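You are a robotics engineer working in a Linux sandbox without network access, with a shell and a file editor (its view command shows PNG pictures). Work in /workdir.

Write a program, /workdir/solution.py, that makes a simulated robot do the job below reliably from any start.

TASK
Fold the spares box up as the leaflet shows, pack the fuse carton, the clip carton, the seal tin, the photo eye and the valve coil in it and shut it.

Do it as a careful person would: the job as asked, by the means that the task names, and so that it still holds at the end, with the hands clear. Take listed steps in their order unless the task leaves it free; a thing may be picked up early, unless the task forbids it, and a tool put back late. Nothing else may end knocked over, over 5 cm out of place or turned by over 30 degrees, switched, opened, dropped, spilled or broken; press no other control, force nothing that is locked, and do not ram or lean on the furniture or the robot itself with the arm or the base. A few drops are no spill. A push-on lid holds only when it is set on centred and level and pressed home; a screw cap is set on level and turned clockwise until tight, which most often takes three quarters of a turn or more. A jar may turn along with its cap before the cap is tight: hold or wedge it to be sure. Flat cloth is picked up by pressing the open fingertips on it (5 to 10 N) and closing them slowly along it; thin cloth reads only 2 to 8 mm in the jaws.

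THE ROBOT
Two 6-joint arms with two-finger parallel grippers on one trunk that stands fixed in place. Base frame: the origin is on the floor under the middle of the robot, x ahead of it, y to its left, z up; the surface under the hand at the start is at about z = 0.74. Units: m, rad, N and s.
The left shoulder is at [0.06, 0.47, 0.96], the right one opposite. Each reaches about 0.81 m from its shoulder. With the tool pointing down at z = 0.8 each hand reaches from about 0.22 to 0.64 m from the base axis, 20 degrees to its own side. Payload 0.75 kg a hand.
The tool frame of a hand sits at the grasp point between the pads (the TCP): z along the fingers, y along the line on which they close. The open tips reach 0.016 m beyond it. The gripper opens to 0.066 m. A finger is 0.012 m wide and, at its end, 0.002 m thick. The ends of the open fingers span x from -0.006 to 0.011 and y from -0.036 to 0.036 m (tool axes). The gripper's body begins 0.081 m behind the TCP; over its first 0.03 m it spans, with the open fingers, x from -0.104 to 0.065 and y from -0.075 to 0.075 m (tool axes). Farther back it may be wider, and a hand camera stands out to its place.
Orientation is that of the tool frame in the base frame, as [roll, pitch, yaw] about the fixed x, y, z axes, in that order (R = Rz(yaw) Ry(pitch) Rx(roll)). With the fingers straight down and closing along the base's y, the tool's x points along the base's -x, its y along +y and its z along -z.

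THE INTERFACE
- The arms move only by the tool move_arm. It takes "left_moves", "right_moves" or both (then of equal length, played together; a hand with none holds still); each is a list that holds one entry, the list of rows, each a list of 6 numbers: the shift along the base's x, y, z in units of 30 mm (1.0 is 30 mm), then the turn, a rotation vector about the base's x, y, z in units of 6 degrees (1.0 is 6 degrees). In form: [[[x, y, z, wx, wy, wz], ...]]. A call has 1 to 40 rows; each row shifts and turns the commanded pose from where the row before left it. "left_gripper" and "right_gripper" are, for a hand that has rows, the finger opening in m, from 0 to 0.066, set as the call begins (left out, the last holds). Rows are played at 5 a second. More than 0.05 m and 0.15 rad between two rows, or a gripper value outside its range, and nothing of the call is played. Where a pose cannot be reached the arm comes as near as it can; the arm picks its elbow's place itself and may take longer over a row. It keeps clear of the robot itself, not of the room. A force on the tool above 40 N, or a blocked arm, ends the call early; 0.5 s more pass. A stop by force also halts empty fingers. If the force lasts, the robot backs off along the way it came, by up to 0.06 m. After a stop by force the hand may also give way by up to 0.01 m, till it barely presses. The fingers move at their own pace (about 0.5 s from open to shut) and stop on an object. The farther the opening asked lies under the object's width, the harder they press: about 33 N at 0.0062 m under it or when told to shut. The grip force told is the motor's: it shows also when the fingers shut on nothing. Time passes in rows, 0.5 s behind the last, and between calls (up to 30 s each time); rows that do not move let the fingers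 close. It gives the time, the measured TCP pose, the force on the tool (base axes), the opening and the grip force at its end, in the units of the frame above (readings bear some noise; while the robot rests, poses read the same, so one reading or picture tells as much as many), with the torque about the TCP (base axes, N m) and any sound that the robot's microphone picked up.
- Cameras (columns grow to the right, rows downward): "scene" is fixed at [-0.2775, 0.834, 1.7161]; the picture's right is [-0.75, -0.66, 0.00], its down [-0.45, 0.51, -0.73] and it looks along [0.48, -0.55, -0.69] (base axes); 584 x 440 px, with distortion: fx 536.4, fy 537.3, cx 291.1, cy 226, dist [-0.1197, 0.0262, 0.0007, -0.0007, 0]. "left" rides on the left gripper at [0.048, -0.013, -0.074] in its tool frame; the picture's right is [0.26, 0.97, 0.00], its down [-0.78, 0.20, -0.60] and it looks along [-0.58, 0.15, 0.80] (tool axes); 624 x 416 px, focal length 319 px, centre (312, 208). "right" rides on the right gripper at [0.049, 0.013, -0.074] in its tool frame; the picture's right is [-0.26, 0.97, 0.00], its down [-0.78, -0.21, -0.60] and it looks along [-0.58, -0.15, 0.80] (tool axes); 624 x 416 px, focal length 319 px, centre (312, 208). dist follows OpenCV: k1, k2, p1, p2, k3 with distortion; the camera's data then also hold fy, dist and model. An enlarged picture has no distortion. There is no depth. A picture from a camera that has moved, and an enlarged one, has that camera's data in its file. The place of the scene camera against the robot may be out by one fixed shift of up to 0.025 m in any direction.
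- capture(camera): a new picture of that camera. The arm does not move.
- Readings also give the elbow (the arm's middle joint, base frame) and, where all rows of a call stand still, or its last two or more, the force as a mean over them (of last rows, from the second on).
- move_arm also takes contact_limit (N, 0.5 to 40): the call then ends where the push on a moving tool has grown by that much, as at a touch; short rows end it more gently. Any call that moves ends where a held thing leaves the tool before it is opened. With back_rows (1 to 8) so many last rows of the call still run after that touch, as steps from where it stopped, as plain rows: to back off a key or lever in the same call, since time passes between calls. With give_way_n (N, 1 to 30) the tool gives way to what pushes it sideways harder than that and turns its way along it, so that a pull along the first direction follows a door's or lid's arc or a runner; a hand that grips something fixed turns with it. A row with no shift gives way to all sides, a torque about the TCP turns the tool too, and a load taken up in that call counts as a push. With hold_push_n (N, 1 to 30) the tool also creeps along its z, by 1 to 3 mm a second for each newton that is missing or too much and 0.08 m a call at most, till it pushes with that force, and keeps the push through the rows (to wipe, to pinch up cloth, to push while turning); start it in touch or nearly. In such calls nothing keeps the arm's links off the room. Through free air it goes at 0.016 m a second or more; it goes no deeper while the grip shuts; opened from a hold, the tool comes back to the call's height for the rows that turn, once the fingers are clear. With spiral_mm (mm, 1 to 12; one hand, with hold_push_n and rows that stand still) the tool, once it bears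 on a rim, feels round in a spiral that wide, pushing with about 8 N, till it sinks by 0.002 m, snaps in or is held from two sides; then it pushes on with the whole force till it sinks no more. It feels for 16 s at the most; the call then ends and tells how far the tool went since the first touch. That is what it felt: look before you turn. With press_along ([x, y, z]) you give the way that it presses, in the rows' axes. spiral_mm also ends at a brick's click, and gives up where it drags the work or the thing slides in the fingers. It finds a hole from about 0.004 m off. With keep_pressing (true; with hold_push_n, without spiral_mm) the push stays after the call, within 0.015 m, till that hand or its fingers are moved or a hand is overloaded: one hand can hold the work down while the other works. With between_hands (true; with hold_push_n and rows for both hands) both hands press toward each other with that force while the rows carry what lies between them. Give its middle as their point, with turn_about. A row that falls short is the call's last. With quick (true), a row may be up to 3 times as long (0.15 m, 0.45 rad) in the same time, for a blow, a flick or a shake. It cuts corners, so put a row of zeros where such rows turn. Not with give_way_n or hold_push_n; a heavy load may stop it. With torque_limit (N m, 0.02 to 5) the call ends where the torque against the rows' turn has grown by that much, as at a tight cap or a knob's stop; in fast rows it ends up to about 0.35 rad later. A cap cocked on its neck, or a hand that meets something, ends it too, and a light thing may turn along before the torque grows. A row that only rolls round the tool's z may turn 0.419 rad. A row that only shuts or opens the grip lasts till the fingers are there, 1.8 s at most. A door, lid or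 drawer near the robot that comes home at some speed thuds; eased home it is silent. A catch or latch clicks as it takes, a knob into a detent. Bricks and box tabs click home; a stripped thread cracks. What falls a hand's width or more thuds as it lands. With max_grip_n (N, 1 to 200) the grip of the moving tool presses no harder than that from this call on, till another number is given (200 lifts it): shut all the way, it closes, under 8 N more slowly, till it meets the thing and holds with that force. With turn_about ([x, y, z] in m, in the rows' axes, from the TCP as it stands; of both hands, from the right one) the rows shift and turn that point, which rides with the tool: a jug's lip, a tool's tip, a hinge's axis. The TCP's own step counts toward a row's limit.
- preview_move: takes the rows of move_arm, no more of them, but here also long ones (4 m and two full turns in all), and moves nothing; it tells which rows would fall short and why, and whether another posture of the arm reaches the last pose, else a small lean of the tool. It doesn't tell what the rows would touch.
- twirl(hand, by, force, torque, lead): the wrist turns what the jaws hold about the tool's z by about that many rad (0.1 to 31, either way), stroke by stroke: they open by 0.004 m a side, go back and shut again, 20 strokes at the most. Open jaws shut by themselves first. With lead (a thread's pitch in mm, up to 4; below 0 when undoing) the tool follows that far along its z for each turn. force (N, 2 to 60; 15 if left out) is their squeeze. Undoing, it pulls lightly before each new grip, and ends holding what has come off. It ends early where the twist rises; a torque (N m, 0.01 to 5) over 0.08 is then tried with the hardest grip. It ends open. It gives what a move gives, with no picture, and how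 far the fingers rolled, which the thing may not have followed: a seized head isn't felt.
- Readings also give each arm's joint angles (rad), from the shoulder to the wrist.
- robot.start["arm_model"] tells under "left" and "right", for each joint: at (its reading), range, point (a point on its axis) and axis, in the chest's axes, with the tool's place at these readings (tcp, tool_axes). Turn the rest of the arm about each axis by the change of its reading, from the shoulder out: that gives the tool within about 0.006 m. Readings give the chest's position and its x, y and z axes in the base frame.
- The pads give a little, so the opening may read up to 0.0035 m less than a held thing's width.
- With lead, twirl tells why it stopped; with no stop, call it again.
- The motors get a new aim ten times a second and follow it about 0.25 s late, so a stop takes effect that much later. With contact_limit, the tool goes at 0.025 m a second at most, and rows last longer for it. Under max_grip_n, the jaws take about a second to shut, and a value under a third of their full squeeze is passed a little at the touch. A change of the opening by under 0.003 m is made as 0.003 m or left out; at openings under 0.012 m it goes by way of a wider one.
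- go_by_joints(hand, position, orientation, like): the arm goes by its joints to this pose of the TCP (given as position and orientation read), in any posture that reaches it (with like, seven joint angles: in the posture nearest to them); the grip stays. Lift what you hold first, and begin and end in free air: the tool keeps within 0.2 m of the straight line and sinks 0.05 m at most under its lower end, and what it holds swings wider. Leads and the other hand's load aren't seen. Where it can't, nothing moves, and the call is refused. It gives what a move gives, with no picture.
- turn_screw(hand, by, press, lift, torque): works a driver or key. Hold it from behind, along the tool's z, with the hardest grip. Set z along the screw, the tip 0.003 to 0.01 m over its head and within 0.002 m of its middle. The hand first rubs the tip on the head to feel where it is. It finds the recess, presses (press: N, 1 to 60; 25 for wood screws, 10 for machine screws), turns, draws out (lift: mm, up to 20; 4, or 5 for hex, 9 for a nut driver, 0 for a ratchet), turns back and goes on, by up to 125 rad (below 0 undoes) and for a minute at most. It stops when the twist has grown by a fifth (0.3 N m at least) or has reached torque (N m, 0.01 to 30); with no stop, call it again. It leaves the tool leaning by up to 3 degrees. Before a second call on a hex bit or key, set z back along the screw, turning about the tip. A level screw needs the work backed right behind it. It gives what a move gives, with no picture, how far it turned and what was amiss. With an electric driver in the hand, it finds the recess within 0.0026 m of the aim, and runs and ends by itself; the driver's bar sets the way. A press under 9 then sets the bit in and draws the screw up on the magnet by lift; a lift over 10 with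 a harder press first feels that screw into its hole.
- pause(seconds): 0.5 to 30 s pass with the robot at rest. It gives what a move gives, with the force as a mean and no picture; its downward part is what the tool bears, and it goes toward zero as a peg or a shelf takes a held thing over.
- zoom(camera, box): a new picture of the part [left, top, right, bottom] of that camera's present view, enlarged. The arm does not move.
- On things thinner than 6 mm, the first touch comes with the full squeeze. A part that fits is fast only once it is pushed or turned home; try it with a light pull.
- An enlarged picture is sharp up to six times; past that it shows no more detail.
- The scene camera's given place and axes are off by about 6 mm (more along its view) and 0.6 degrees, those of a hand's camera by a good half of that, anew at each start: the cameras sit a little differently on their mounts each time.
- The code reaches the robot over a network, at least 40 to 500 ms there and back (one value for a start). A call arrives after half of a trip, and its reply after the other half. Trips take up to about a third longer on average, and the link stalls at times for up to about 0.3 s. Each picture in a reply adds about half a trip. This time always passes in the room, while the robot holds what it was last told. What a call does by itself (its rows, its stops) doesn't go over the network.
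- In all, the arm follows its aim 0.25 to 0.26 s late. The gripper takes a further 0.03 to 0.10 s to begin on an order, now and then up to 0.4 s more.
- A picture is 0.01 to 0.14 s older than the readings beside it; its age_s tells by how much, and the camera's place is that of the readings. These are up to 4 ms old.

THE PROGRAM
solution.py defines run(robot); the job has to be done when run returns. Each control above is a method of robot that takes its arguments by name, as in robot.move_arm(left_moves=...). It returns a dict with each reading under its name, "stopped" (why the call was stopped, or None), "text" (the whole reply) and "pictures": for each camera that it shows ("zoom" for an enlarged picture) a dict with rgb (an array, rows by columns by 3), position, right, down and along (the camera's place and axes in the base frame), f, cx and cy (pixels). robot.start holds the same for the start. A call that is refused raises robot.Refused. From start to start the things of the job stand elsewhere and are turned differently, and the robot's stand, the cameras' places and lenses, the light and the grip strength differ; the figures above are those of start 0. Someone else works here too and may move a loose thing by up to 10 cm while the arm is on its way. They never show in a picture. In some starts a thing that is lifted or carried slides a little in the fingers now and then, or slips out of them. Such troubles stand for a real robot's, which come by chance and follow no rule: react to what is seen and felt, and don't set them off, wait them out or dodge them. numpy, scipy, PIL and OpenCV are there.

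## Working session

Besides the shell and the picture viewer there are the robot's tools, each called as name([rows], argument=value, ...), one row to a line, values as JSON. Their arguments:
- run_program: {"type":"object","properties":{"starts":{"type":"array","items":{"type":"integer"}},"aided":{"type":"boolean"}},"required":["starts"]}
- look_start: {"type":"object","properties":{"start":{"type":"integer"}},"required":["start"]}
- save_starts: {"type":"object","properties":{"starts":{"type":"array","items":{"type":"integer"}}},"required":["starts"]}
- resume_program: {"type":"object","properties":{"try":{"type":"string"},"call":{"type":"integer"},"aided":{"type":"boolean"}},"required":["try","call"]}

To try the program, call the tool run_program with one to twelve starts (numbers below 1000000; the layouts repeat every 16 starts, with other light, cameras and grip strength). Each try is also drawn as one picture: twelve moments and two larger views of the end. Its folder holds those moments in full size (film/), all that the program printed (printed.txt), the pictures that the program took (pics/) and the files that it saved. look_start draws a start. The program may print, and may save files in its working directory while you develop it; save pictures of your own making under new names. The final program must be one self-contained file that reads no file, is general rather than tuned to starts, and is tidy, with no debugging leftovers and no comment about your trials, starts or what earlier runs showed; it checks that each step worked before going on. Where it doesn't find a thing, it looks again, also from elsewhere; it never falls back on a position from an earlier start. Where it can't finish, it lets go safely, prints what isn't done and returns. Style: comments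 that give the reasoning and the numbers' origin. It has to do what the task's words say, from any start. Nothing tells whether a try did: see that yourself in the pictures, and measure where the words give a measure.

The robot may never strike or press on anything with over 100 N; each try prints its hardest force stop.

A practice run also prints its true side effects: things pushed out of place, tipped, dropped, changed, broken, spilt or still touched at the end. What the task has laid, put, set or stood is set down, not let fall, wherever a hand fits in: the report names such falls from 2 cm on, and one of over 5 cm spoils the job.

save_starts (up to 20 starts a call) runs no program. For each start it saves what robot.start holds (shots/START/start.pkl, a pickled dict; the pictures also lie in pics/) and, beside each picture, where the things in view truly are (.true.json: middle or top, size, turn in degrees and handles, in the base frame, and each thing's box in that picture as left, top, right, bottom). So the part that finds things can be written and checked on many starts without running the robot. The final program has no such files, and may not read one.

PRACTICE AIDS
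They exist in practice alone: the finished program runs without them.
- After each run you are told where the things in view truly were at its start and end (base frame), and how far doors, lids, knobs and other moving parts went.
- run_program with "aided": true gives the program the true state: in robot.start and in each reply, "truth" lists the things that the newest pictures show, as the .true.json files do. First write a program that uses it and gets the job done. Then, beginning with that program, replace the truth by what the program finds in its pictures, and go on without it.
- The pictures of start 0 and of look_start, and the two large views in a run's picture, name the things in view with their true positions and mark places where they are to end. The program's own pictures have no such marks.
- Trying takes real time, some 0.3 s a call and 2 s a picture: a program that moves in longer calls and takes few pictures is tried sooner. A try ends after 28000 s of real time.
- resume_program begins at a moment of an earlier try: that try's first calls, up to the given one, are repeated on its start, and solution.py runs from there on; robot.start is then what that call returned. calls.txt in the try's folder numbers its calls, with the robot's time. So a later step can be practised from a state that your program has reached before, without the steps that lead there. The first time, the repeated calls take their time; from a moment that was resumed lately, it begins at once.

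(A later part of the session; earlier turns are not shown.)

View /tmp/m0.png

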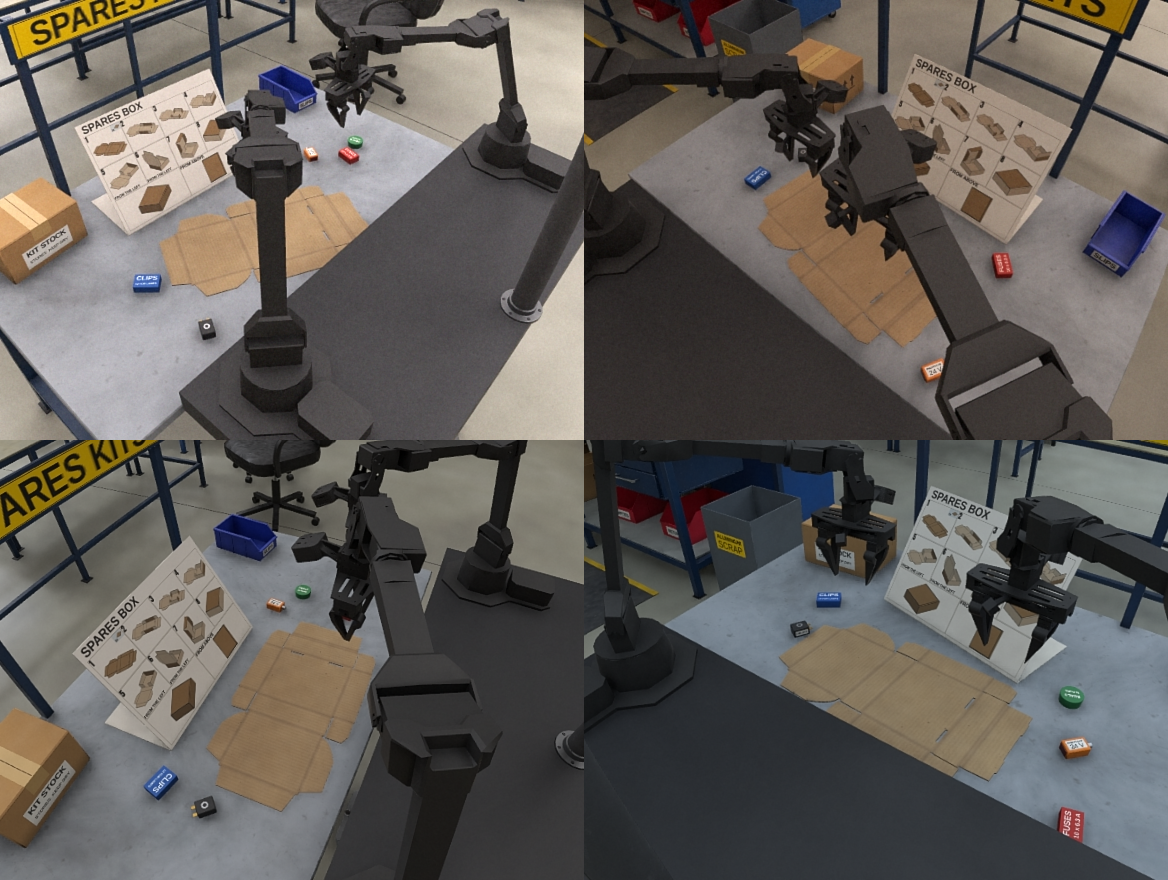

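View /tmp/m1.png

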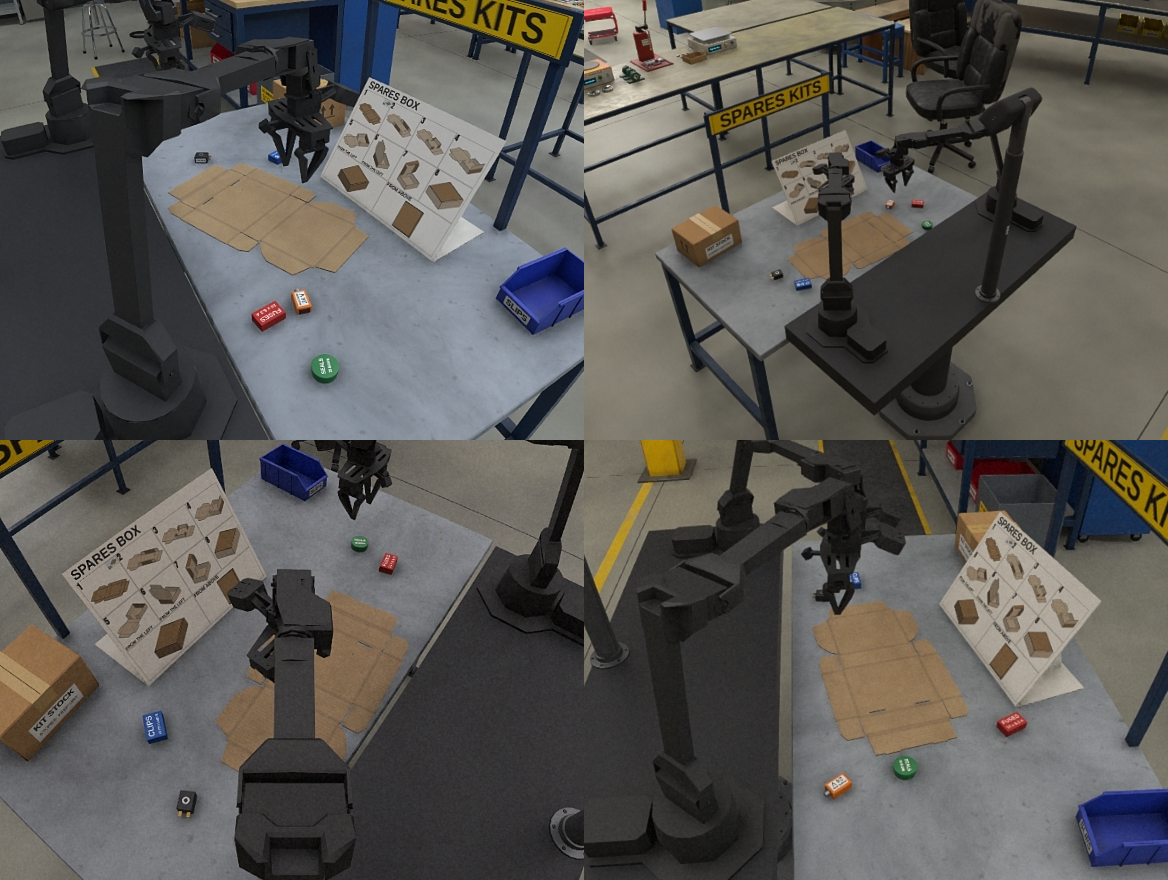

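View /tmp/m2.png

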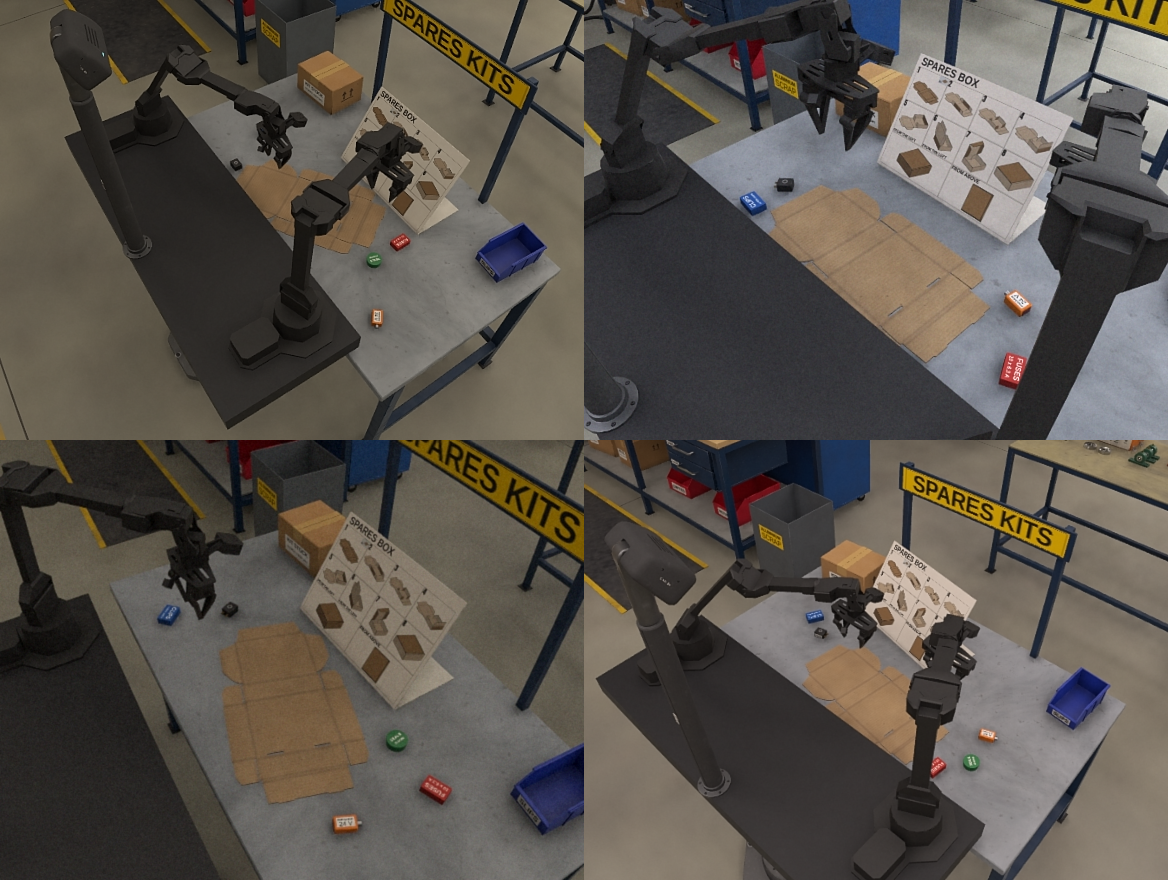

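View /tmp/m3.png

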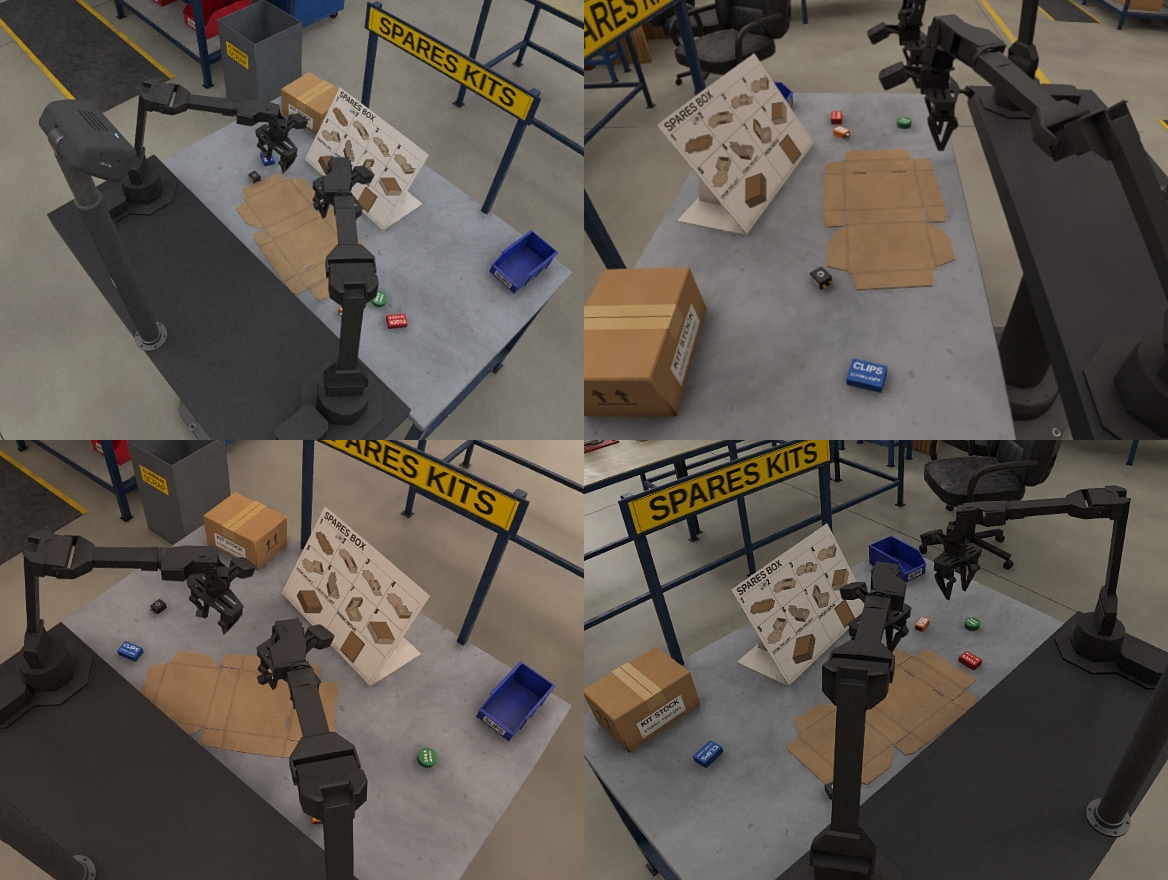

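```bash
cd /workdir; python3 -c "
import json,pickle
import numpy as np
for s in [2,4]:
  seen={}
  for c in ['scene','left','right']:
    for t in json.load(open(f'shots/{s}/pics/000_{c}.true.json'))['things']:
        seen[t['name']]=t
  for n,t in seen.items(): print({k:v for k,v in t.items() if k!='box'})
for s in range(16):
  d=pickle.load(open(f'shots/{s}/start.pkl','rb'))
  p=d['pictures']['scene']
  print(s,np.round(p['position'],2),np.round(p['along'],2),p['f'],d['pictures']['left']['f'],d['left_position'],d['right_position'],d['arm_model']['left']['point'][1],d['chest position'])
print({k:(v if k!='rgb' else v.shape) for k,v in p.items()})
"
```

```text
{'name': 'spares box', 'centre': [0.397, -0.009, 0.741], 'size': [0.193, 0.163, 0.003], 'yaw': 2.0, 'tilt': 0, 'foot_top_z': [0.74, 0.743]}
{'name': 'fuse carton', 'centre': [0.383, -0.287, 0.75], 'size': [0.056, 0.036, 0.02], 'yaw': -97.0, 'tilt': 0, 'foot_top_z': [0.74, 0.76]}
{'name': 'spares box inside', 'top': [0.397, -0.008, 0.743], 'size': [0.166, 0.126], 'yaw': 2.0}
{'name': 'clip carton', 'centre': [0.562, 0.375, 0.75], 'size': [0.06, 0.04, 0.02], 'yaw': 79.0, 'tilt': 0, 'foot_top_z': [0.74, 0.76]}
{'name': 'seal tin', 'centre': [0.538, -0.311, 0.749], 'size': [0.048, 0.048, 0.019], 'yaw': -177.0, 'tilt': 0, 'foot_top_z': [0.74, 0.759]}
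{'name': 'photo eye', 'centre': [0.584, -0.224, 0.75], 'size': [0.058, 0.03, 0.02], 'yaw': 178.0, 'tilt': 0, 'foot_top_z': [0.74, 0.76]}
{'name': 'valve coil', 'centre': [0.451, 0.382, 0.751], 'size': [0.047, 0.03, 0.022], 'yaw': 46.0, 'tilt': 0, 'foot_top_z': [0.74, 0.762]}
{'name': 'spares box left front ear', 'centre': [0.279, -0.122, 0.741], 'handles': [[0.29, -0.144, 0.741]], 'moves': 'turns', 'axis': [-1.0, -0.04, 0.0], 'pivot': [0.277, -0.093, 0.741], 'now': -0.0, 'shut_open': [90.0, 0.0]}
{'name': 'spares box wall top', 'centre': [0.403, -0.147, 0.741], 'moves': 'turns', 'axis': [-1.0, -0.04, 0.0], 'pivot': [0.403, -0.144, 0.741], 'now': -0.0, 'shut_open': [90.0, 0.0]}
{'name': 'spares box front wall', 'centre': [0.402, -0.117, 0.741], 'moves': 'turns', 'axis': [-1.0, -0.04, 0.0], 'pivot': [0.401, -0.091, 0.741], 'now': -0.0, 'shut_open': [90.0, 0.0]}
{'name': 'spares box inner wall', 'centre': [0.404, -0.177, 0.741], 'handles': [[0.405, -0.195, 0.741]], 'moves': 'turns', 'axis': [-1.0, -0.04, 0.0], 'pivot': [0.403, -0.151, 0.741], 'now': -0.0, 'shut_open': [90.0, 0.0]}
{'name': 'spares box left back ear', 'centre': [0.27, 0.093, 0.741], 'handles': [[0.279, 0.116, 0.741]], 'moves': 'turns', 'axis': [1.0, 0.04, 0.0], 'pivot': [0.27, 0.064, 0.741], 'now': 0.0, 'shut_open': [90.0, 0.0]}
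{'name': 'spares box left side', 'centre': [0.274, -0.014, 0.741], 'moves': 'turns', 'axis': [-0.04, 1.0, 0.0], 'pivot': [0.301, -0.013, 0.741], 'now': 0.0, 'shut_open': [90.0, 0.0]}
{'name': 'spares box back wall', 'centre': [0.393, 0.099, 0.741], 'moves': 'turns', 'axis': [1.0, 0.04, 0.0], 'pivot': [0.394, 0.072, 0.741], 'now': -0.0, 'shut_open': [90.0, 0.0]}
{'name': 'spares box left lid wing', 'centre': [0.276, 0.2, 0.741], 'handles': [[0.259, 0.212, 0.741]], 'moves': 'turns', 'axis': [-0.04, 1.0, 0.0], 'pivot': [0.296, 0.198, 0.741], 'now': 0.0, 'shut_open': [90.0, 0.0]}
{'name': 'spares box lid', 'centre': [0.388, 0.202, 0.741], 'moves': 'turns', 'axis': [1.0, 0.04, 0.0], 'pivot': [0.391, 0.125, 0.741], 'now': 0.0, 'shut_open': [90.0, 0.0]}
{'name': 'spares box', 'centre': [0.411, 0.049, 0.741], 'size': [0.193, 0.163, 0.003], 'yaw': -155.0, 'tilt': 0, 'foot_top_z': [0.74, 0.743]}
{'name': 'fuse carton', 'centre': [0.3, -0.329, 0.75], 'size': [0.056, 0.036, 0.02], 'yaw': -172.0, 'tilt': 0, 'foot_top_z': [0.74, 0.76]}
{'name': 'spares box inside', 'top': [0.412, 0.048, 0.743], 'size': [0.166, 0.126], 'yaw': -155.0}
{'name': 'clip carton', 'centre': [0.599, 0.202, 0.75], 'size': [0.06, 0.04, 0.02], 'yaw': -163.0, 'tilt': 0, 'foot_top_z': [0.74, 0.76]}
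{'name': 'seal tin', 'centre': [0.333, -0.481, 0.749], 'size': [0.048, 0.048, 0.019], 'yaw': 68.0, 'tilt': 0, 'foot_top_z': [0.74, 0.759]}
{'name': 'photo eye', 'centre': [0.373, -0.324, 0.75], 'size': [0.058, 0.03, 0.02], 'yaw': 76.0, 'tilt': 0, 'foot_top_z': [0.74, 0.76]}
{'name': 'valve coil', 'centre': [0.391, 0.302, 0.751], 'size': [0.047, 0.03, 0.022], 'yaw': -29.0, 'tilt': 0, 'foot_top_z': [0.74, 0.762]}
{'name': 'spares box right lid wing', 'centre': [0.399, -0.193, 0.741], 'handles': [[0.39, -0.211, 0.741]], 'moves': 'turns', 'axis': [-0.42, 0.91, 0.0], 'pivot': [0.416, -0.181, 0.741], 'now': 0.0, 'shut_open': [90.0, 0.0]}
{'name': 'spares box lid flap', 'centre': [0.541, -0.232, 0.741], 'handles': [[0.548, -0.245, 0.741]], 'moves': 'turns', 'axis': [-0.91, -0.42, 0.0], 'pivot': [0.532, -0.212, 0.741], 'now': 0.0, 'shut_open': [90.0, 0.0]}
{'name': 'spares box lid', 'centre': [0.5, -0.142, 0.741], 'moves': 'turns', 'axis': [-0.91, -0.42, 0.0], 'pivot': [0.468, -0.073, 0.741], 'now': 0.0, 'shut_open': [90.0, 0.0]}
{'name': 'spares box right back ear', 'centre': [0.345, -0.1, 0.741], 'handles': [[0.358, -0.119, 0.741]], 'moves': 'turns', 'axis': [-0.91, -0.42, 0.0], 'pivot': [0.332, -0.073, 0.741], 'now': 0.0, 'shut_open': [90.0, 0.0]}
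{'name': 'spares box right front ear', 'centre': [0.254, 0.095, 0.741], 'handles': [[0.249, 0.118, 0.741]], 'moves': 'turns', 'axis': [0.91, 0.42, 0.0], 'pivot': [0.266, 0.068, 0.741], 'now': -0.0, 'shut_open': [90.0, 0.0]}
{'name': 'spares box back wall', 'centre': [0.457, -0.049, 0.741], 'moves': 'turns', 'axis': [-0.91, -0.42, 0.0], 'pivot': [0.445, -0.025, 0.741], 'now': -0.0, 'shut_open': [90.0, 0.0]}
{'name': 'spares box right side', 'centre': [0.299, -0.002, 0.741], 'moves': 'turns', 'axis': [-0.42, 0.91, 0.0], 'pivot': [0.324, 0.009, 0.741], 'now': 0.0, 'shut_open': [90.0, 0.0]}
{'name': 'spares box front wall', 'centre': [0.366, 0.148, 0.741], 'moves': 'turns', 'axis': [0.91, 0.42, 0.0], 'pivot': [0.377, 0.124, 0.741], 'now': -0.0, 'shut_open': [90.0, 0.0]}
{'name': 'spares box wall top', 'centre': [0.353, 0.175, 0.741], 'moves': 'turns', 'axis': [0.91, 0.42, 0.0], 'pivot': [0.355, 0.172, 0.741], 'now': -0.0, 'shut_open': [90.0, 0.0]}
0 [-0.28  0.83  1.72] [ 0.48 -0.55 -0.69] 536.4 319.2 [0.3735, 0.1853, 0.9673] [0.3381, -0.0997, 1.0166] [0.06, 0.47, 0.0] [-0.0001, 0.0001, 0.96]
1 [ 0.01 -0.3   1.57] [ 0.47  0.38 -0.8 ] 418.7 319.2 [0.3797, 0.1713, 0.9909] [0.277, -0.0819, 1.0694] [0.06, 0.47, 0.0] [-0.0, -0.0, 0.96]
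2 [0.16 0.57 1.56] [ 0.27 -0.59 -0.76] 412.1 319.2 [0.2751, 0.0889, 1.0743] [0.3234, -0.142, 1.0535] [0.06, 0.47, 0.0] [0.0001, -0.0001, 0.9601]
3 [-0.23 -0.28  1.43] [ 0.63  0.43 -0.65] 478.9 319.2 [0.3698, 0.1936, 0.9836] [0.3328, -0.1159, 0.981] [0.06, 0.47, 0.0] [-0.0002, 0.0, 0.96]
4 [ 0.09 -0.82  1.43] [ 0.37  0.68 -0.63] 435.9 319.2 [0.2752, 0.0885, 1.076] [0.4036, -0.2446, 1.0103] [0.06, 0.47, 0.0] [-0.0002, 0.0, 0.9601]
5 [-0.86  1.25  2.17] [ 0.56 -0.57 -0.61] 536.4 319.2 [0.3742, 0.1853, 1.0169] [0.3334, -0.1134, 0.9832] [0.06, 0.47, 0.0] [0.0001, -0.0, 0.96]
6 [0.11 0.42 1.63] [ 0.31 -0.45 -0.84] 459.7 319.2 [0.3415, 0.0865, 0.9741] [0.442, -0.3197, 1.0108] [0.06, 0.47, 0.0] [0.0001, 0.0, 0.9601]
7 [ 0.28 -0.97  1.64] [ 0.09  0.74 -0.67] 536.4 319.2 [0.3445, 0.0744, 0.9932] [0.3172, -0.1556, 1.0639] [0.06, 0.47, 0.0] [-0.0, -0.0001, 0.9601]
8 [-0.34 -1.03  2.17] [ 0.33  0.51 -0.79] 536.4 319.2 [0.287, 0.0039, 0.944] [0.4111, -0.3557, 1.0483] [0.06, 0.47, 0.0] [0.0001, 0.0001, 0.96]
9 [-0.15 -0.5   1.49] [ 0.51  0.52 -0.68] 473.9 319.2 [0.2869, 0.0291, 1.0612] [0.4791, -0.3395, 0.993] [0.06, 0.47, 0.0] [0.0001, 0.0001, 0.9601]
10 [ 0.1  -0.63  1.75] [ 0.33  0.59 -0.74] 536.4 319.2 [0.3533, 0.2226, 1.0061] [0.3478, -0.6913, 1.0458] [0.06, 0.47, 0.0] [0.0001, 0.0002, 0.96]
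11 [-0.49 -0.83  2.08] [ 0.51  0.46 -0.72] 536.4 319.2 [0.3514, 0.0162, 0.964] [0.3888, -0.2997, 0.991] [0.06, 0.47, 0.0] [0.0, 0.0001, 0.96]
12 [-0.34 -0.76  2.17] [ 0.41  0.46 -0.79] 536.4 319.2 [0.3826, 0.1673, 0.9898] [0.3203, -0.1465, 1.0489] [0.06, 0.47, 0.0] [-0.0001, 0.0001, 0.96]
13 [0.47 0.75 1.41] [ 0.01 -0.75 -0.66] 429.7 319.2 [0.3516, 0.0091, 0.9904] [0.3795, -0.2994, 0.9785] [0.06, 0.47, 0.0] [-0.0, -0.0001, 0.9601]
14 [-0.14 -0.51  1.95] [ 0.44  0.38 -0.81] 536.4 319.2 [0.3827, 0.165, 0.9844] [0.3404, -0.0911, 0.9891] [0.06, 0.47, 0.0] [-0.0001, 0.0003, 0.9599]
15 [-0.26  0.74  1.77] [ 0.51 -0.54 -0.67] 536.4 319.2 [0.3427, 0.0818, 0.9942] [0.3807, -0.2387, 0.9897] [0.06, 0.47, 0.0] [0.0001, 0.0, 0.9601]
{'position': array([-0.2637,  0.7362,  1.7676]), 'right': array([-0.7235, -0.6904,  0.    ]), 'down': array([-0.4603,  0.4824, -0.7452]), 'along': array([ 0.5145, -0.5392, -0.6668]), 'f': 536.4, 'cx': 291.1, 'cy': 226.0, 'fy': 537.3, 'dist': array([-0.1197,  0.0262,  0.0007, -0.0007,  0.    ]), 'model': 'radial', 'age_s': 0.071, 'rgb': (440, 584, 3)}
```

```bash
cd /workdir; cat > solution.py <<'E'
import numpy as np
from PIL import Image
def run(robot):
    r=robot.zoom(camera='scene',box=[290,40,490,250])
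    print({k:(v if k!='rgb' else v.shape) for k,v in r['pictures']['zoom'].items()})
    print(r.keys())
    for b in [[310,50,410,130],[390,70,490,160],[290,110,390,190],[360,130,460,230],[170,170,420,370]]:
        r=robot.zoom(camera='scene',box=b)
    r=robot.move_arm(left_moves=[[[0,1,0,0,0,0]]*3])
    print(r['text']); print(r['pictures'].keys())
    print(robot.preview_move(left_moves=[[[0,0,-5,0,0,0],[0,-15,0,0,0,0]]])['text'])
E
```

```text
(no output)
```

run_program(starts=[9], aided=true)

```text
start 9: the program ran to its end; ended at 3 s after 8 calls; force stops 0; side effects: none; picture: runs/002_start9/film.png
truly, at the start (base frame, m): spares box middle [0.331, -0.058, 0.741], turned -3.0 degrees; fuse carton middle [0.321, -0.367, 0.75], turned -157.0 degrees; spares box inside top [0.331, -0.056, 0.743], turned -3.0 degrees; clip carton middle [0.256, 0.324, 0.75], turned 84.0 degrees; photo eye middle [0.453, -0.286, 0.75], turned 78.0 degrees; valve coil middle [0.35, 0.328, 0.751], turned 132.0 degrees; spares box right front ear middle [0.448, -0.172, 0.741], turned to -0.0 degrees (shut 90.0, open 0.0); spares box inner wall middle [0.322, -0.225, 0.741], turned to -0.0 degrees (shut 90.0, open 0.0); spares box back wall middle [0.336, 0.05, 0.741], turned to -0.0 degrees (shut 90.0, open 0.0); spares box wall top middle [0.324, -0.196, 0.741], turned to -0.0 degrees (shut 90.0, open 0.0); spares box left back ear middle [0.213, 0.056, 0.741], turned to 0.0 degrees (shut 90.0, open 0.0); spares box left side middle [0.208, -0.052, 0.741], turned to 0.0 degrees (shut 90.0, open 0.0); spares box front wall middle [0.325, -0.166, 0.741], turned to -0.0 degrees (shut 90.0, open 0.0); spares box lid middle [0.341, 0.153, 0.741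], turned to 0.0 degrees (shut 90.0, open 0.0); spares box left lid wing middle [0.229, 0.162, 0.741], turned to 0.0 degrees (shut 90.0, open 0.0); spares box right back ear middle [0.459, 0.043, 0.741], turned to 0.0 degrees (shut 90.0, open 0.0)
truly, at the end (base frame, m): spares box middle [0.331, -0.058, 0.741], turned -3.0 degrees; fuse carton middle [0.321, -0.367, 0.75], turned -157.0 degrees; spares box inside top [0.331, -0.056, 0.743], turned -3.0 degrees; clip carton middle [0.256, 0.324, 0.75], turned 84.0 degrees; photo eye middle [0.453, -0.286, 0.75], turned 78.0 degrees; valve coil middle [0.35, 0.328, 0.751], turned 132.0 degrees; spares box right front ear middle [0.448, -0.172, 0.741], turned to -0.0 degrees (shut 90.0, open 0.0); spares box inner wall middle [0.322, -0.225, 0.741], turned to -0.0 degrees (shut 90.0, open 0.0); spares box lid middle [0.341, 0.153, 0.741], turned to 0.0 degrees (shut 90.0, open 0.0); spares box left lid wing middle [0.229, 0.162, 0.741], turned to 0.0 degrees (shut 90.0, open 0.0); spares box wall top middle [0.324, -0.196, 0.741], turned to -0.0 degrees (shut 90.0, open 0.0); spares box back wall middle [0.336, 0.05, 0.741], turned to -0.0 degrees (shut 90.0, open 0.0); spares box left back ear middle [0.213, 0.056, 0.741], turned to 0.0 degrees (shut 90.0, open 0.0); spares box front wall middle [0.325, -0.166, 0.741], turned to -0.0 degrees (shut 90.0, open 0.0); spares box lid flap middle [0.346, 0.251, 0.741], turned to 0.0 degrees (shut 90.0, open 0.0); spares box right lid wing middle [0.454, 0.151, 0.741], turned to 0.0 degrees (shut 90.0, open 0.0)
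truly, parts that move: spares box right front ear turns from 90 (shut) to 0 (open) degrees: -0 at the start, -0 to -0 on the way, -0 at the end; spares box inner wall turns from 90 (shut) to 0 (open) degrees: -0 at the start, -0 to -0 on the way, -0 at the end; spares box back wall turns from 90 (shut) to 0 (open) degrees: -0 at the start, -0 to -0 on the way, -0 at the end; spares box wall top turns from 90 (shut) to 0 (open) degrees: -0 at the start, -0 to -0 on the way, -0 at the end; spares box left back ear turns from 90 (shut) to 0 (open) degrees: 0 at the start, 0 to 0 on the way, 0 at the end; spares box left side turns from 90 (shut) to 0 (open) degrees: 0 at the start, 0 to 0 on the way, 0 at the end; spares box front wall turns from 90 (shut) to 0 (open) degrees: -0 at the start, -0 to -0 on the way, -0 at the end; spares box lid turns from 90 (shut) to 0 (open) degrees: 0 at the start, 0 to 0 on the way, 0 at the end
{'position': array([-0.1485, -0.5003,  1.4914]), 'right': array([ 0.7089, -0.7053,  0.    ]), 'down': array([-0.4827, -0.4851, -0.7291]), 'along': array([ 0.5143,  0.5168, -0.6844]), 'f': 962.3, 'cx': 82.3, 'cy': 393.1, 'age_s': 0.099, 'rgb': (443, 584, 3)}
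dict_keys(['stopped', 'text', '2.03 times; it has an f, cx and cy of its own', 'truth', 'pictures'])
clock: 3.0
left_position: [0.2869, 0.1172, 1.0594]
left_orientation: [3.119, -0.016, 3.14]
left_force: [4.6, -7.5, 2.3]
left_torque: [0.12, 0.06, 0.01]
left_gripper_width: 0.0659
left_grip_force: 0.0
left_joint angles: [0.998, 0.229, 0.0, 1.274, 0.002, 1.667, 0.995]
left_elbow: [0.128, 0.364, 1.239]
right_position: [0.4791, -0.3395, 0.993]
right_orientation: [-3.138, -0.016, -3.138]
right_force: [-0.2, -0.3, 0.7]
right_torque: [-0.02, -0.01, 0.0]
right_gripper_width: 0.0659
right_grip_force: 0.0
right_joint angles: [0.302, 0.297, 0.0, 1.398, 0.002, 1.464, 0.297]
right_elbow: [0.1979, -0.4272, 1.23]
left joints allow a turn about the tool's z of: [4.014, -1.92]
chest position: [0.0001, 0.0001, 0.9601]
chest axes: [[1.0, 0.0, 0.0], [0.0, 1.0, 0.0], [0.0, 0.0, 1.0]]
dict_keys([])
left hand would fall short: row 2 (row 2: the arm is stretched; short by 0.26 m and 0.0 rad; no clear posture reaches the last pose from here)
```

```bash
cd /workdir; ls -R runs; cat runs/002_start9/calls.txt; python3 -c "
from PIL import Image
import glob
fs=sorted(glob.glob('runs/002_start9/pics/*zoom*.png'))
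ims=[Image.open(f) for f in fs]
print([i.size for i in ims])
W=Image.new('RGB',(584*2,460*2))
for j in range(4): W.paste(ims[j+1],((j%2)*584,(j//2)*460))
W.save('/tmp/a.png')
W=Image.new('RGB',(584*2,460))
W.paste(ims[0],(0,0));W.paste(ims[5],(584,0));W.save('/tmp/b.png')
"
```

```text
runs:
002_start9

runs/002_start9:
calls.txt
film
film.png
pics
printed.txt
solution.py

runs/002_start9/film:
00_0s.png
01_0s.png
02_0s.png
03_0s.png
04_0s.png
05_0s.png
06_3s.png
07_3s.png
08_3s.png
09_3s.png
10_3s.png
11_3s.png

runs/002_start9/pics:
000_left.json
000_left.png
000_right.json
000_right.png
000_scene.json
000_scene.png
001_zoom.json
001_zoom.png
002_zoom.json
002_zoom.png
003_zoom.json
003_zoom.png
004_zoom.json
004_zoom.png
005_zoom.json
005_zoom.png
006_zoom.json
006_zoom.png
1 0.1 s zoom
2 0.4 s zoom
3 0.8 s zoom
4 1.1 s zoom
5 1.3 s zoom
6 1.6 s zoom
7 3.0 s move_arm
8 3.2 s preview_move
[(584, 443), (584, 443), (584, 443), (584, 443), (584, 443), (584, 443)]
```

View /tmp/a.png

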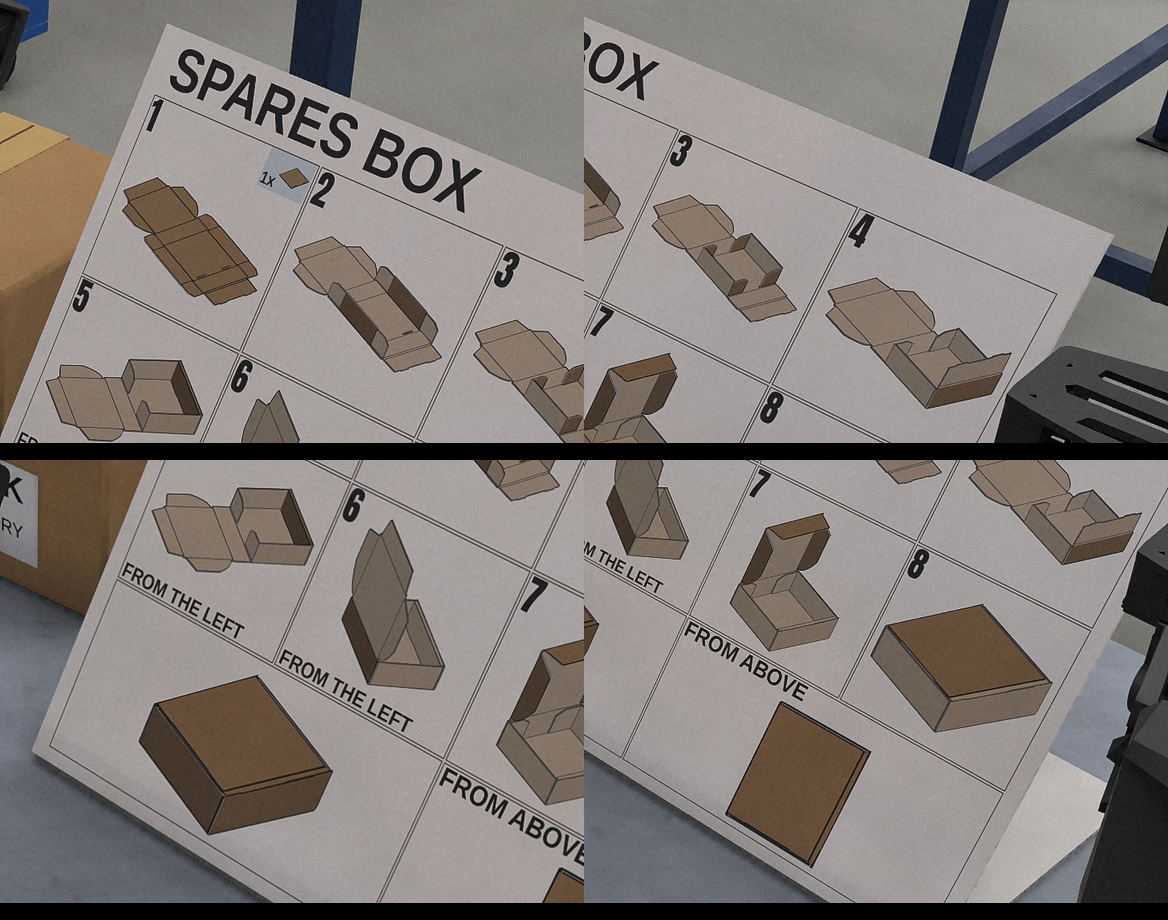

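View /tmp/b.png

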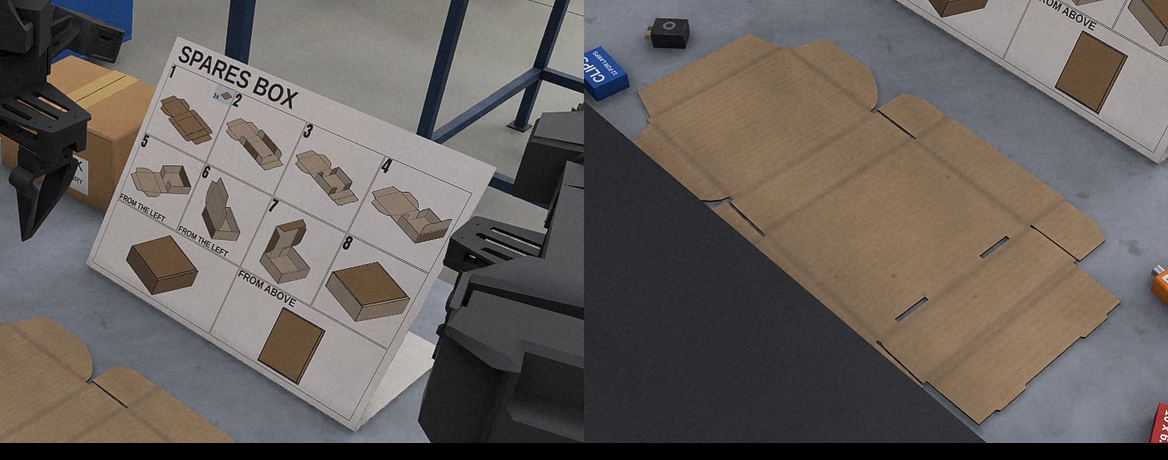

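```bash
cd /workdir; pip list 2>/dev/null; cat > solution.py <<'E'
import numpy as np, pickle, os, sys, time
from scipy.spatial.transform import Rotation as Rot
def run(robot):
    print(os.getcwd(), os.path.exists('/workdir/shots'), sys.version)
    out=[]
    def keep(r): out.append(r); return r
    keep(robot.start)
    keep(robot.zoom(camera='scene',box=[170,160,420,370]))
    for b in [[205,170,345,275],[205,230,385,320],[215,280,315,370],[290,275,390,365],[270,170,345,240]]:
        keep(robot.zoom(camera='scene',box=b))
    r=keep(robot.move_arm(left_moves=[[[0,-1,0,0,0,0]]*6]))
    print(len(r.get('truth',[])), type(r.get('truth')))
    keep(robot.capture(camera='left'))
    t=time.time(); a=np.random.rand(1000,1000); a@a; print(time.time()-t)
    pickle.dump(out,open('out.pkl','wb'))
E
```

```text
(no output)
```

run_program(starts=[10], aided=true)

```text
start 10: the program ran to its end; ended at 5 s after 8 calls; force stops 0; side effects: none; picture: runs/003_start10/film.png
truly, at the start (base frame, m): spares box middle [0.478, 0.029, 0.741], turned -17.0 degrees; fuse carton middle [0.65, -0.275, 0.75], turned 112.0 degrees; spares box inside top [0.479, 0.031, 0.743], turned -17.0 degrees; clip carton middle [0.358, 0.508, 0.75], turned -137.0 degrees; seal tin middle [0.653, -0.134, 0.749], turned 9.0 degrees; photo eye middle [0.448, -0.248, 0.75], turned -25.0 degrees; valve coil middle [0.51, 0.444, 0.751], turned -155.0 degrees; spares box left back ear middle [0.392, 0.168, 0.741], turned to 0.0 degrees (shut 90.0, open 0.0); spares box left lid wing middle [0.434, 0.267, 0.741], turned to 0.0 degrees (shut 90.0, open 0.0); spares box left side middle [0.36, 0.066, 0.741], turned to 0.0 degrees (shut 90.0, open 0.0); spares box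 back wall middle [0.51, 0.133, 0.741], turned to -0.0 degrees (shut 90.0, open 0.0); spares box lid middle [0.54, 0.231, 0.741], turned to 0.0 degrees (shut 90.0, open 0.0); spares box lid flap middle [0.569, 0.325, 0.741], turned to 0.0 degrees (shut 90.0, open 0.0); spares box left front ear middle [0.329, -0.037, 0.741], turned to -0.0 degrees (shut 90.0, open 0.0); spares box right lid wing middle [0.649, 0.201, 0.741], turned to 0.0 degrees (shut 90.0, open 0.0); spares box right back ear middle [0.627, 0.096, 0.741], turned to 0.0 degrees (shut 90.0, open 0.0)
truly, at the end (base frame, m): spares box middle [0.478, 0.029, 0.741], turned -17.0 degrees; fuse carton middle [0.65, -0.275, 0.75], turned 112.0 degrees; spares box inside top [0.479, 0.031, 0.743], turned -17.0 degrees; clip carton middle [0.358, 0.508, 0.75], turned -137.0 degrees; seal tin middle [0.653, -0.134, 0.749], turned 9.0 degrees; photo eye middle [0.448, -0.248, 0.75], turned -25.0 degrees; spares box left side middle [0.36, 0.066, 0.741], turned to 0.0 degrees (shut 90.0, open 0.0); spares box left front ear middle [0.329, -0.037, 0.741], turned to -0.0 degrees (shut 90.0, open 0.0); spares box left back ear middle [0.392, 0.168, 0.741], turned to 0.0 degrees (shut 90.0, open 0.0); spares box front wall middle [0.446, -0.074, 0.741], turned to -0.0 degrees (shut 90.0, open 0.0); spares box wall top middle [0.437, -0.103, 0.741], turned to -0.0 degrees (shut 90.0, open 0.0); spares box back wall middle [0.51, 0.133, 0.741], turned to -0.0 degrees (shut 90.0, open 0.0); spares box inner wall middle [0.429, -0.131, 0.741], turned to -0.0 degrees (shut 90.0, open 0.0); spares box left lid wing middle [0.434, 0.267, 0.741], turned to 0.0 degrees (shut 90.0, open 0.0); spares box right side middle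 [0.596, -0.007, 0.741], turned to 0.0 degrees (shut 90.0, open 0.0); spares box right front ear middle [0.564, -0.11, 0.741], turned to -0.0 degrees (shut 90.0, open 0.0)
truly, parts that move: spares box left back ear turns from 90 (shut) to 0 (open) degrees: 0 at the start, 0 to 0 on the way, 0 at the end; spares box left lid wing turns from 90 (shut) to 0 (open) degrees: 0 at the start, 0 to 0 on the way, 0 at the end; spares box left side turns from 90 (shut) to 0 (open) degrees: 0 at the start, 0 to 0 on the way, 0 at the end; spares box back wall turns from 90 (shut) to 0 (open) degrees: -0 at the start, -0 to -0 on the way, -0 at the end; spares box lid turns from 90 (shut) to 0 (open) degrees: 0 at the start, 0 to 0 on the way, 0 at the end; spares box lid flap turns from 90 (shut) to 0 (open) degrees: 0 at the start, 0 to 0 on the way, 0 at the end; spares box left front ear turns from 90 (shut) to 0 (open) degrees: -0 at the start, -0 to -0 on the way, -0 at the end; spares box right lid wing turns from 90 (shut) to 0 (open) degrees: 0 at the start, 0 to 0 on the way, 0 at the end
/workdir/runs/003_start10 True 3.13.15 (main, Aug  5 2026, 12:25:43) [GCC 15.3.0]
16 <class 'list'>
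0.05307912826538086
```

```bash
cd /workdir; python3 -c "
import importlib
for m in ['mujoco','matplotlib','numba','torch','skimage','sklearn','cv2','scipy','numpy','PIL']:
    try: print(m, importlib.import_module(m).__version__)
    except Exception as e: print(m,'no')
"; which gcc g++ cc
mkdir -p dev; cat > dev/rect.py <<'E'
import pickle,numpy as np,cv2
out=pickle.load(open('/workdir/runs/003_start10/out.pkl','rb'))
print([ (t['name'],t.get('pivot')) for t in out[-1]['truth']][:3], len(out[-2]['truth']))
def proj(p,X):
    R=np.array([p['right'],p['down'],p['along']]); c=(X-p['position'])@R.T
    return np.stack([p['f']*c[...,0]/c[...,2]+p['cx'],p['f']*c[...,1]/c[...,2]+p['cy']],-1)
yaw=np.radians(-17); R=np.array([[np.cos(yaw),-np.sin(yaw),0],[np.sin(yaw),np.cos(yaw),0],[0,0,1]])
S=2500
xs=np.arange(-0.18,0.18,1/S); ys=np.arange(0.36,-0.23,-1/S)
G=np.stack(np.meshgrid(xs,ys),-1); G=np.concatenate([G,np.zeros(G.shape[:2]+(1,))],-1)@R.T+[0.478,0.029,0.743]
acc=None
for o in out[1:7]:
    p=o['pictures']['zoom']; uv=proj(p,G).astype(np.float32)-0.5
    im=cv2.remap(p['rgb'],uv[...,0],uv[...,1],cv2.INTER_CUBIC)
    m=(uv[...,0]>2)&(uv[...,1]>2)&(uv[...,0]<p['rgb'].shape[1]-3)&(uv[...,1]<p['rgb'].shape[0]-3)
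    if acc is None: acc=im
    acc[m]=im[m]
acc=np.clip(acc*1.7,0,255).astype(np.uint8)
cv2.imwrite('/tmp/a.png',cv2.rotate(acc[...,::-1],cv2.ROTATE_90_COUNTERCLOCKWISE))
E
python3 dev/rect.py
```

```text
mujoco 3.10.0
matplotlib no
numba no
torch no
skimage no
sklearn no
cv2 4.12.0
scipy 1.16.1
numpy 2.3.5
PIL 12.3.0
[('spares box', None), ('fuse carton', None), ('spares box inside', None)] 16which: no gcc in (/usr/local/sbin:/usr/local/bin:/usr/sbin:/usr/bin:/sbin:/bin)
which: no g++ in (/usr/local/sbin:/usr/local/bin:/usr/sbin:/usr/bin:/sbin:/bin)
which: no cc in (/usr/local/sbin:/usr/local/bin:/usr/sbin:/usr/bin:/sbin:/bin)
```

View /tmp/a.png

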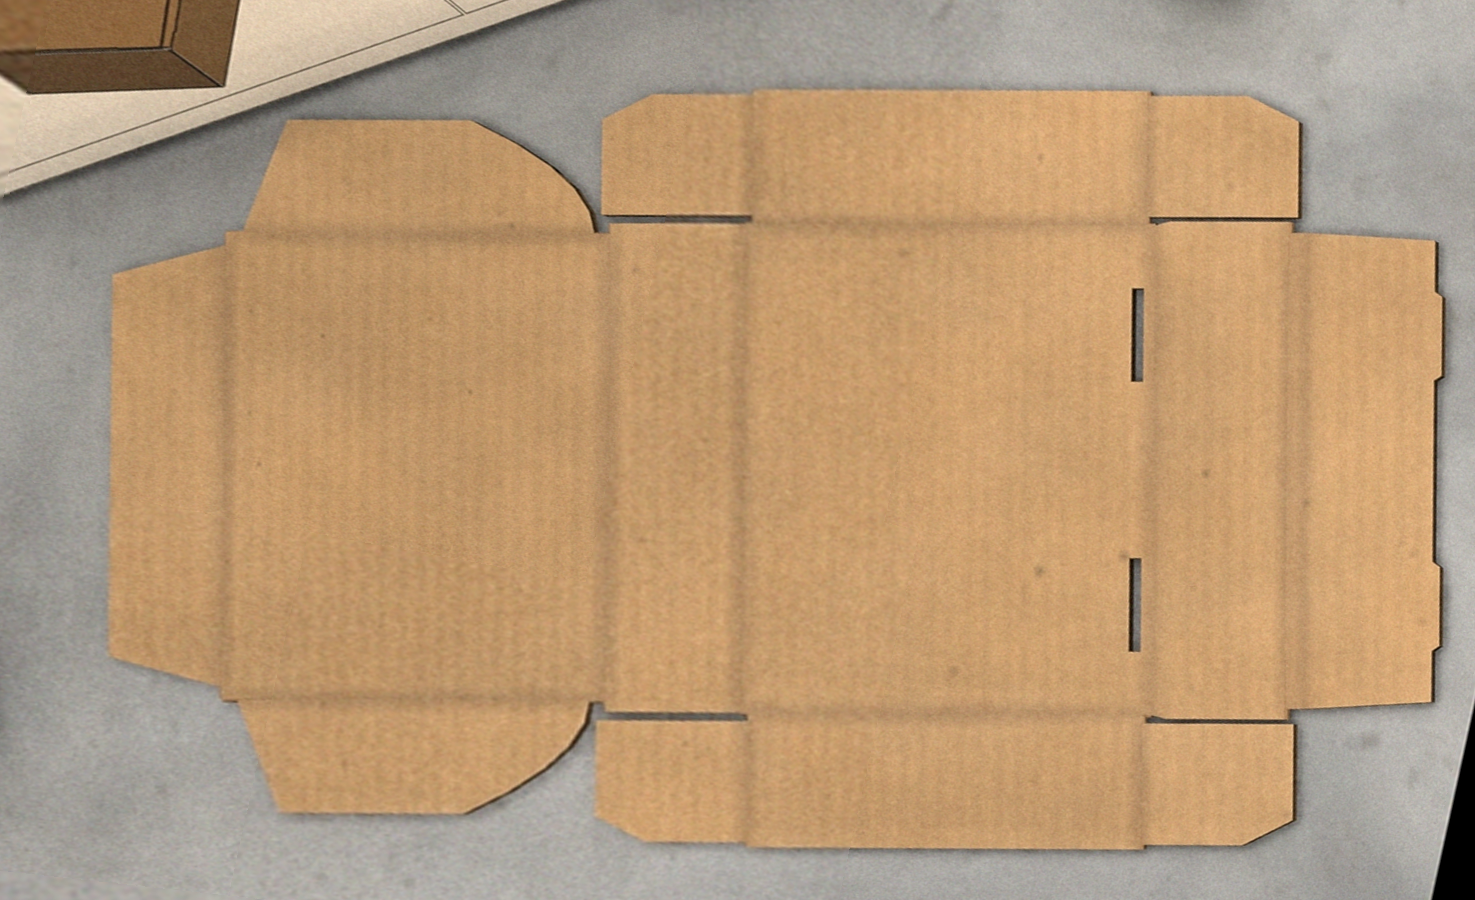

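```bash
cd /workdir; cat > dev/geom.py <<'E'
import json,numpy as np
from scipy.optimize import least_squares
obs=[];init={}
for s in range(16):
    seen={}
    for c in ['scene','left','right']:
        for t in json.load(open(f'shots/{s}/pics/000_{c}.true.json'))['things']: seen[t['name']]=t
    b=seen['spares box']; init[s]=[*b['centre'][:2],np.radians(b['yaw'])]
    for n,t in seen.items():
        if not n.startswith('spares'): continue
        for k in ['centre','pivot','top']:
            if k in t: obs.append((s,n+':'+k,t[k][:2]))
        if 'handles' in t: obs.append((s,n+':h',t['handles'][0][:2]))
keys=sorted(set(o[1] for o in obs))
def res(x):
    P=x[:48].reshape(16,3);Q=x[48:].reshape(-1,2);r=[]
    for s,k,v in obs:
        q=Q[keys.index(k)];c,sn=np.cos(P[s,2]),np.sin(P[s,2])
        r+=[P[s,0]+c*q[0]-sn*q[1]-v[0],P[s,1]+sn*q[0]+c*q[1]-v[1]]
    r+=list(Q[keys.index('spares box:centre')]*100)+[Q[keys.index('spares box lid:centre')][0]*100]
    return np.array(r)
x=least_squares(res,np.r_[np.array([init[s] for s in range(16)]).ravel(),np.zeros(2*len(keys))]).x
for k,q in zip(keys,x[48:].reshape(-1,2)): print(k,np.round(q*1000,1))
print(res(x).std()); 
json.dump(x[:48].reshape(16,3).tolist(),open('dev/start_poses.json','w'))
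print(np.round(np.degrees(x[:48].reshape(16,3)[:,2]),2))
E
python3 dev/geom.py
```

```text
spares box back wall:centre [-1.000e-01  1.082e+02]
spares box back wall:pivot [ 0.2 81.6]
spares box front wall:centre [  -0.3 -108.2]
spares box front wall:pivot [  0.2 -81.6]
spares box inner wall:centre [  -0.2 -167.6]
spares box inner wall:h [-1.000e-01 -1.856e+02]
spares box inner wall:pivot [  -0.  -141.5]
spares box inside:top [-0.1  1.7]
spares box left back ear:centre [-123.   107.5]
spares box left back ear:h [-112.4  130.2]
spares box left back ear:pivot [-123.8   78.2]
spares box left front ear:centre [-123.  -107.5]
spares box left front ear:h [-112.6 -130.1]
spares box left front ear:pivot [-123.8  -78.3]
spares box left lid wing:centre [-112.5  214.5]
spares box left lid wing:h [-128.9  227.1]
spares box left lid wing:pivot [-92.  211.3]
spares box left side:centre [-1.233e+02  1.000e-01]
spares box left side:pivot [-96.5   0.2]
spares box lid flap:centre [  0.  309.8]
spares box lid flap:h [ -0.  324.5]
spares box lid flap:pivot [1.000e-01 2.876e+02]
spares box lid:centre [  0.  211.3]
spares box lid:pivot [ -0.  134.5]
spares box right back ear:centre [123.  107.5]
spares box right back ear:h [118.7 130.3]
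spares box right back ear:pivot [123.7  78.2]
spares box right front ear:centre [ 123.1 -107.5]
spares box right front ear:h [ 118.8 -130.3]
spares box right front ear:pivot [123.6 -78.1]
spares box right lid wing:centre [112.5 214.6]
spares box right lid wing:h [128.9 227.1]
spares box right lid wing:pivot [ 92.  211.2]
spares box right side:centre [123.1  -0.3]
spares box right side:pivot [96.1 -0.1]
spares box wall top:centre [ 1.000e-01 -1.382e+02]
spares box wall top:pivot [  -0.2 -134.7]
spares box:centre [0. 0.]
0.0002555598260798917
[ -27.1    -8.69    2.44   -3.06 -155.17   -7.7     5.43    9.16   32.7
   -2.85  -17.16   -7.24   -9.48    4.93   32.88   -2.62]
```

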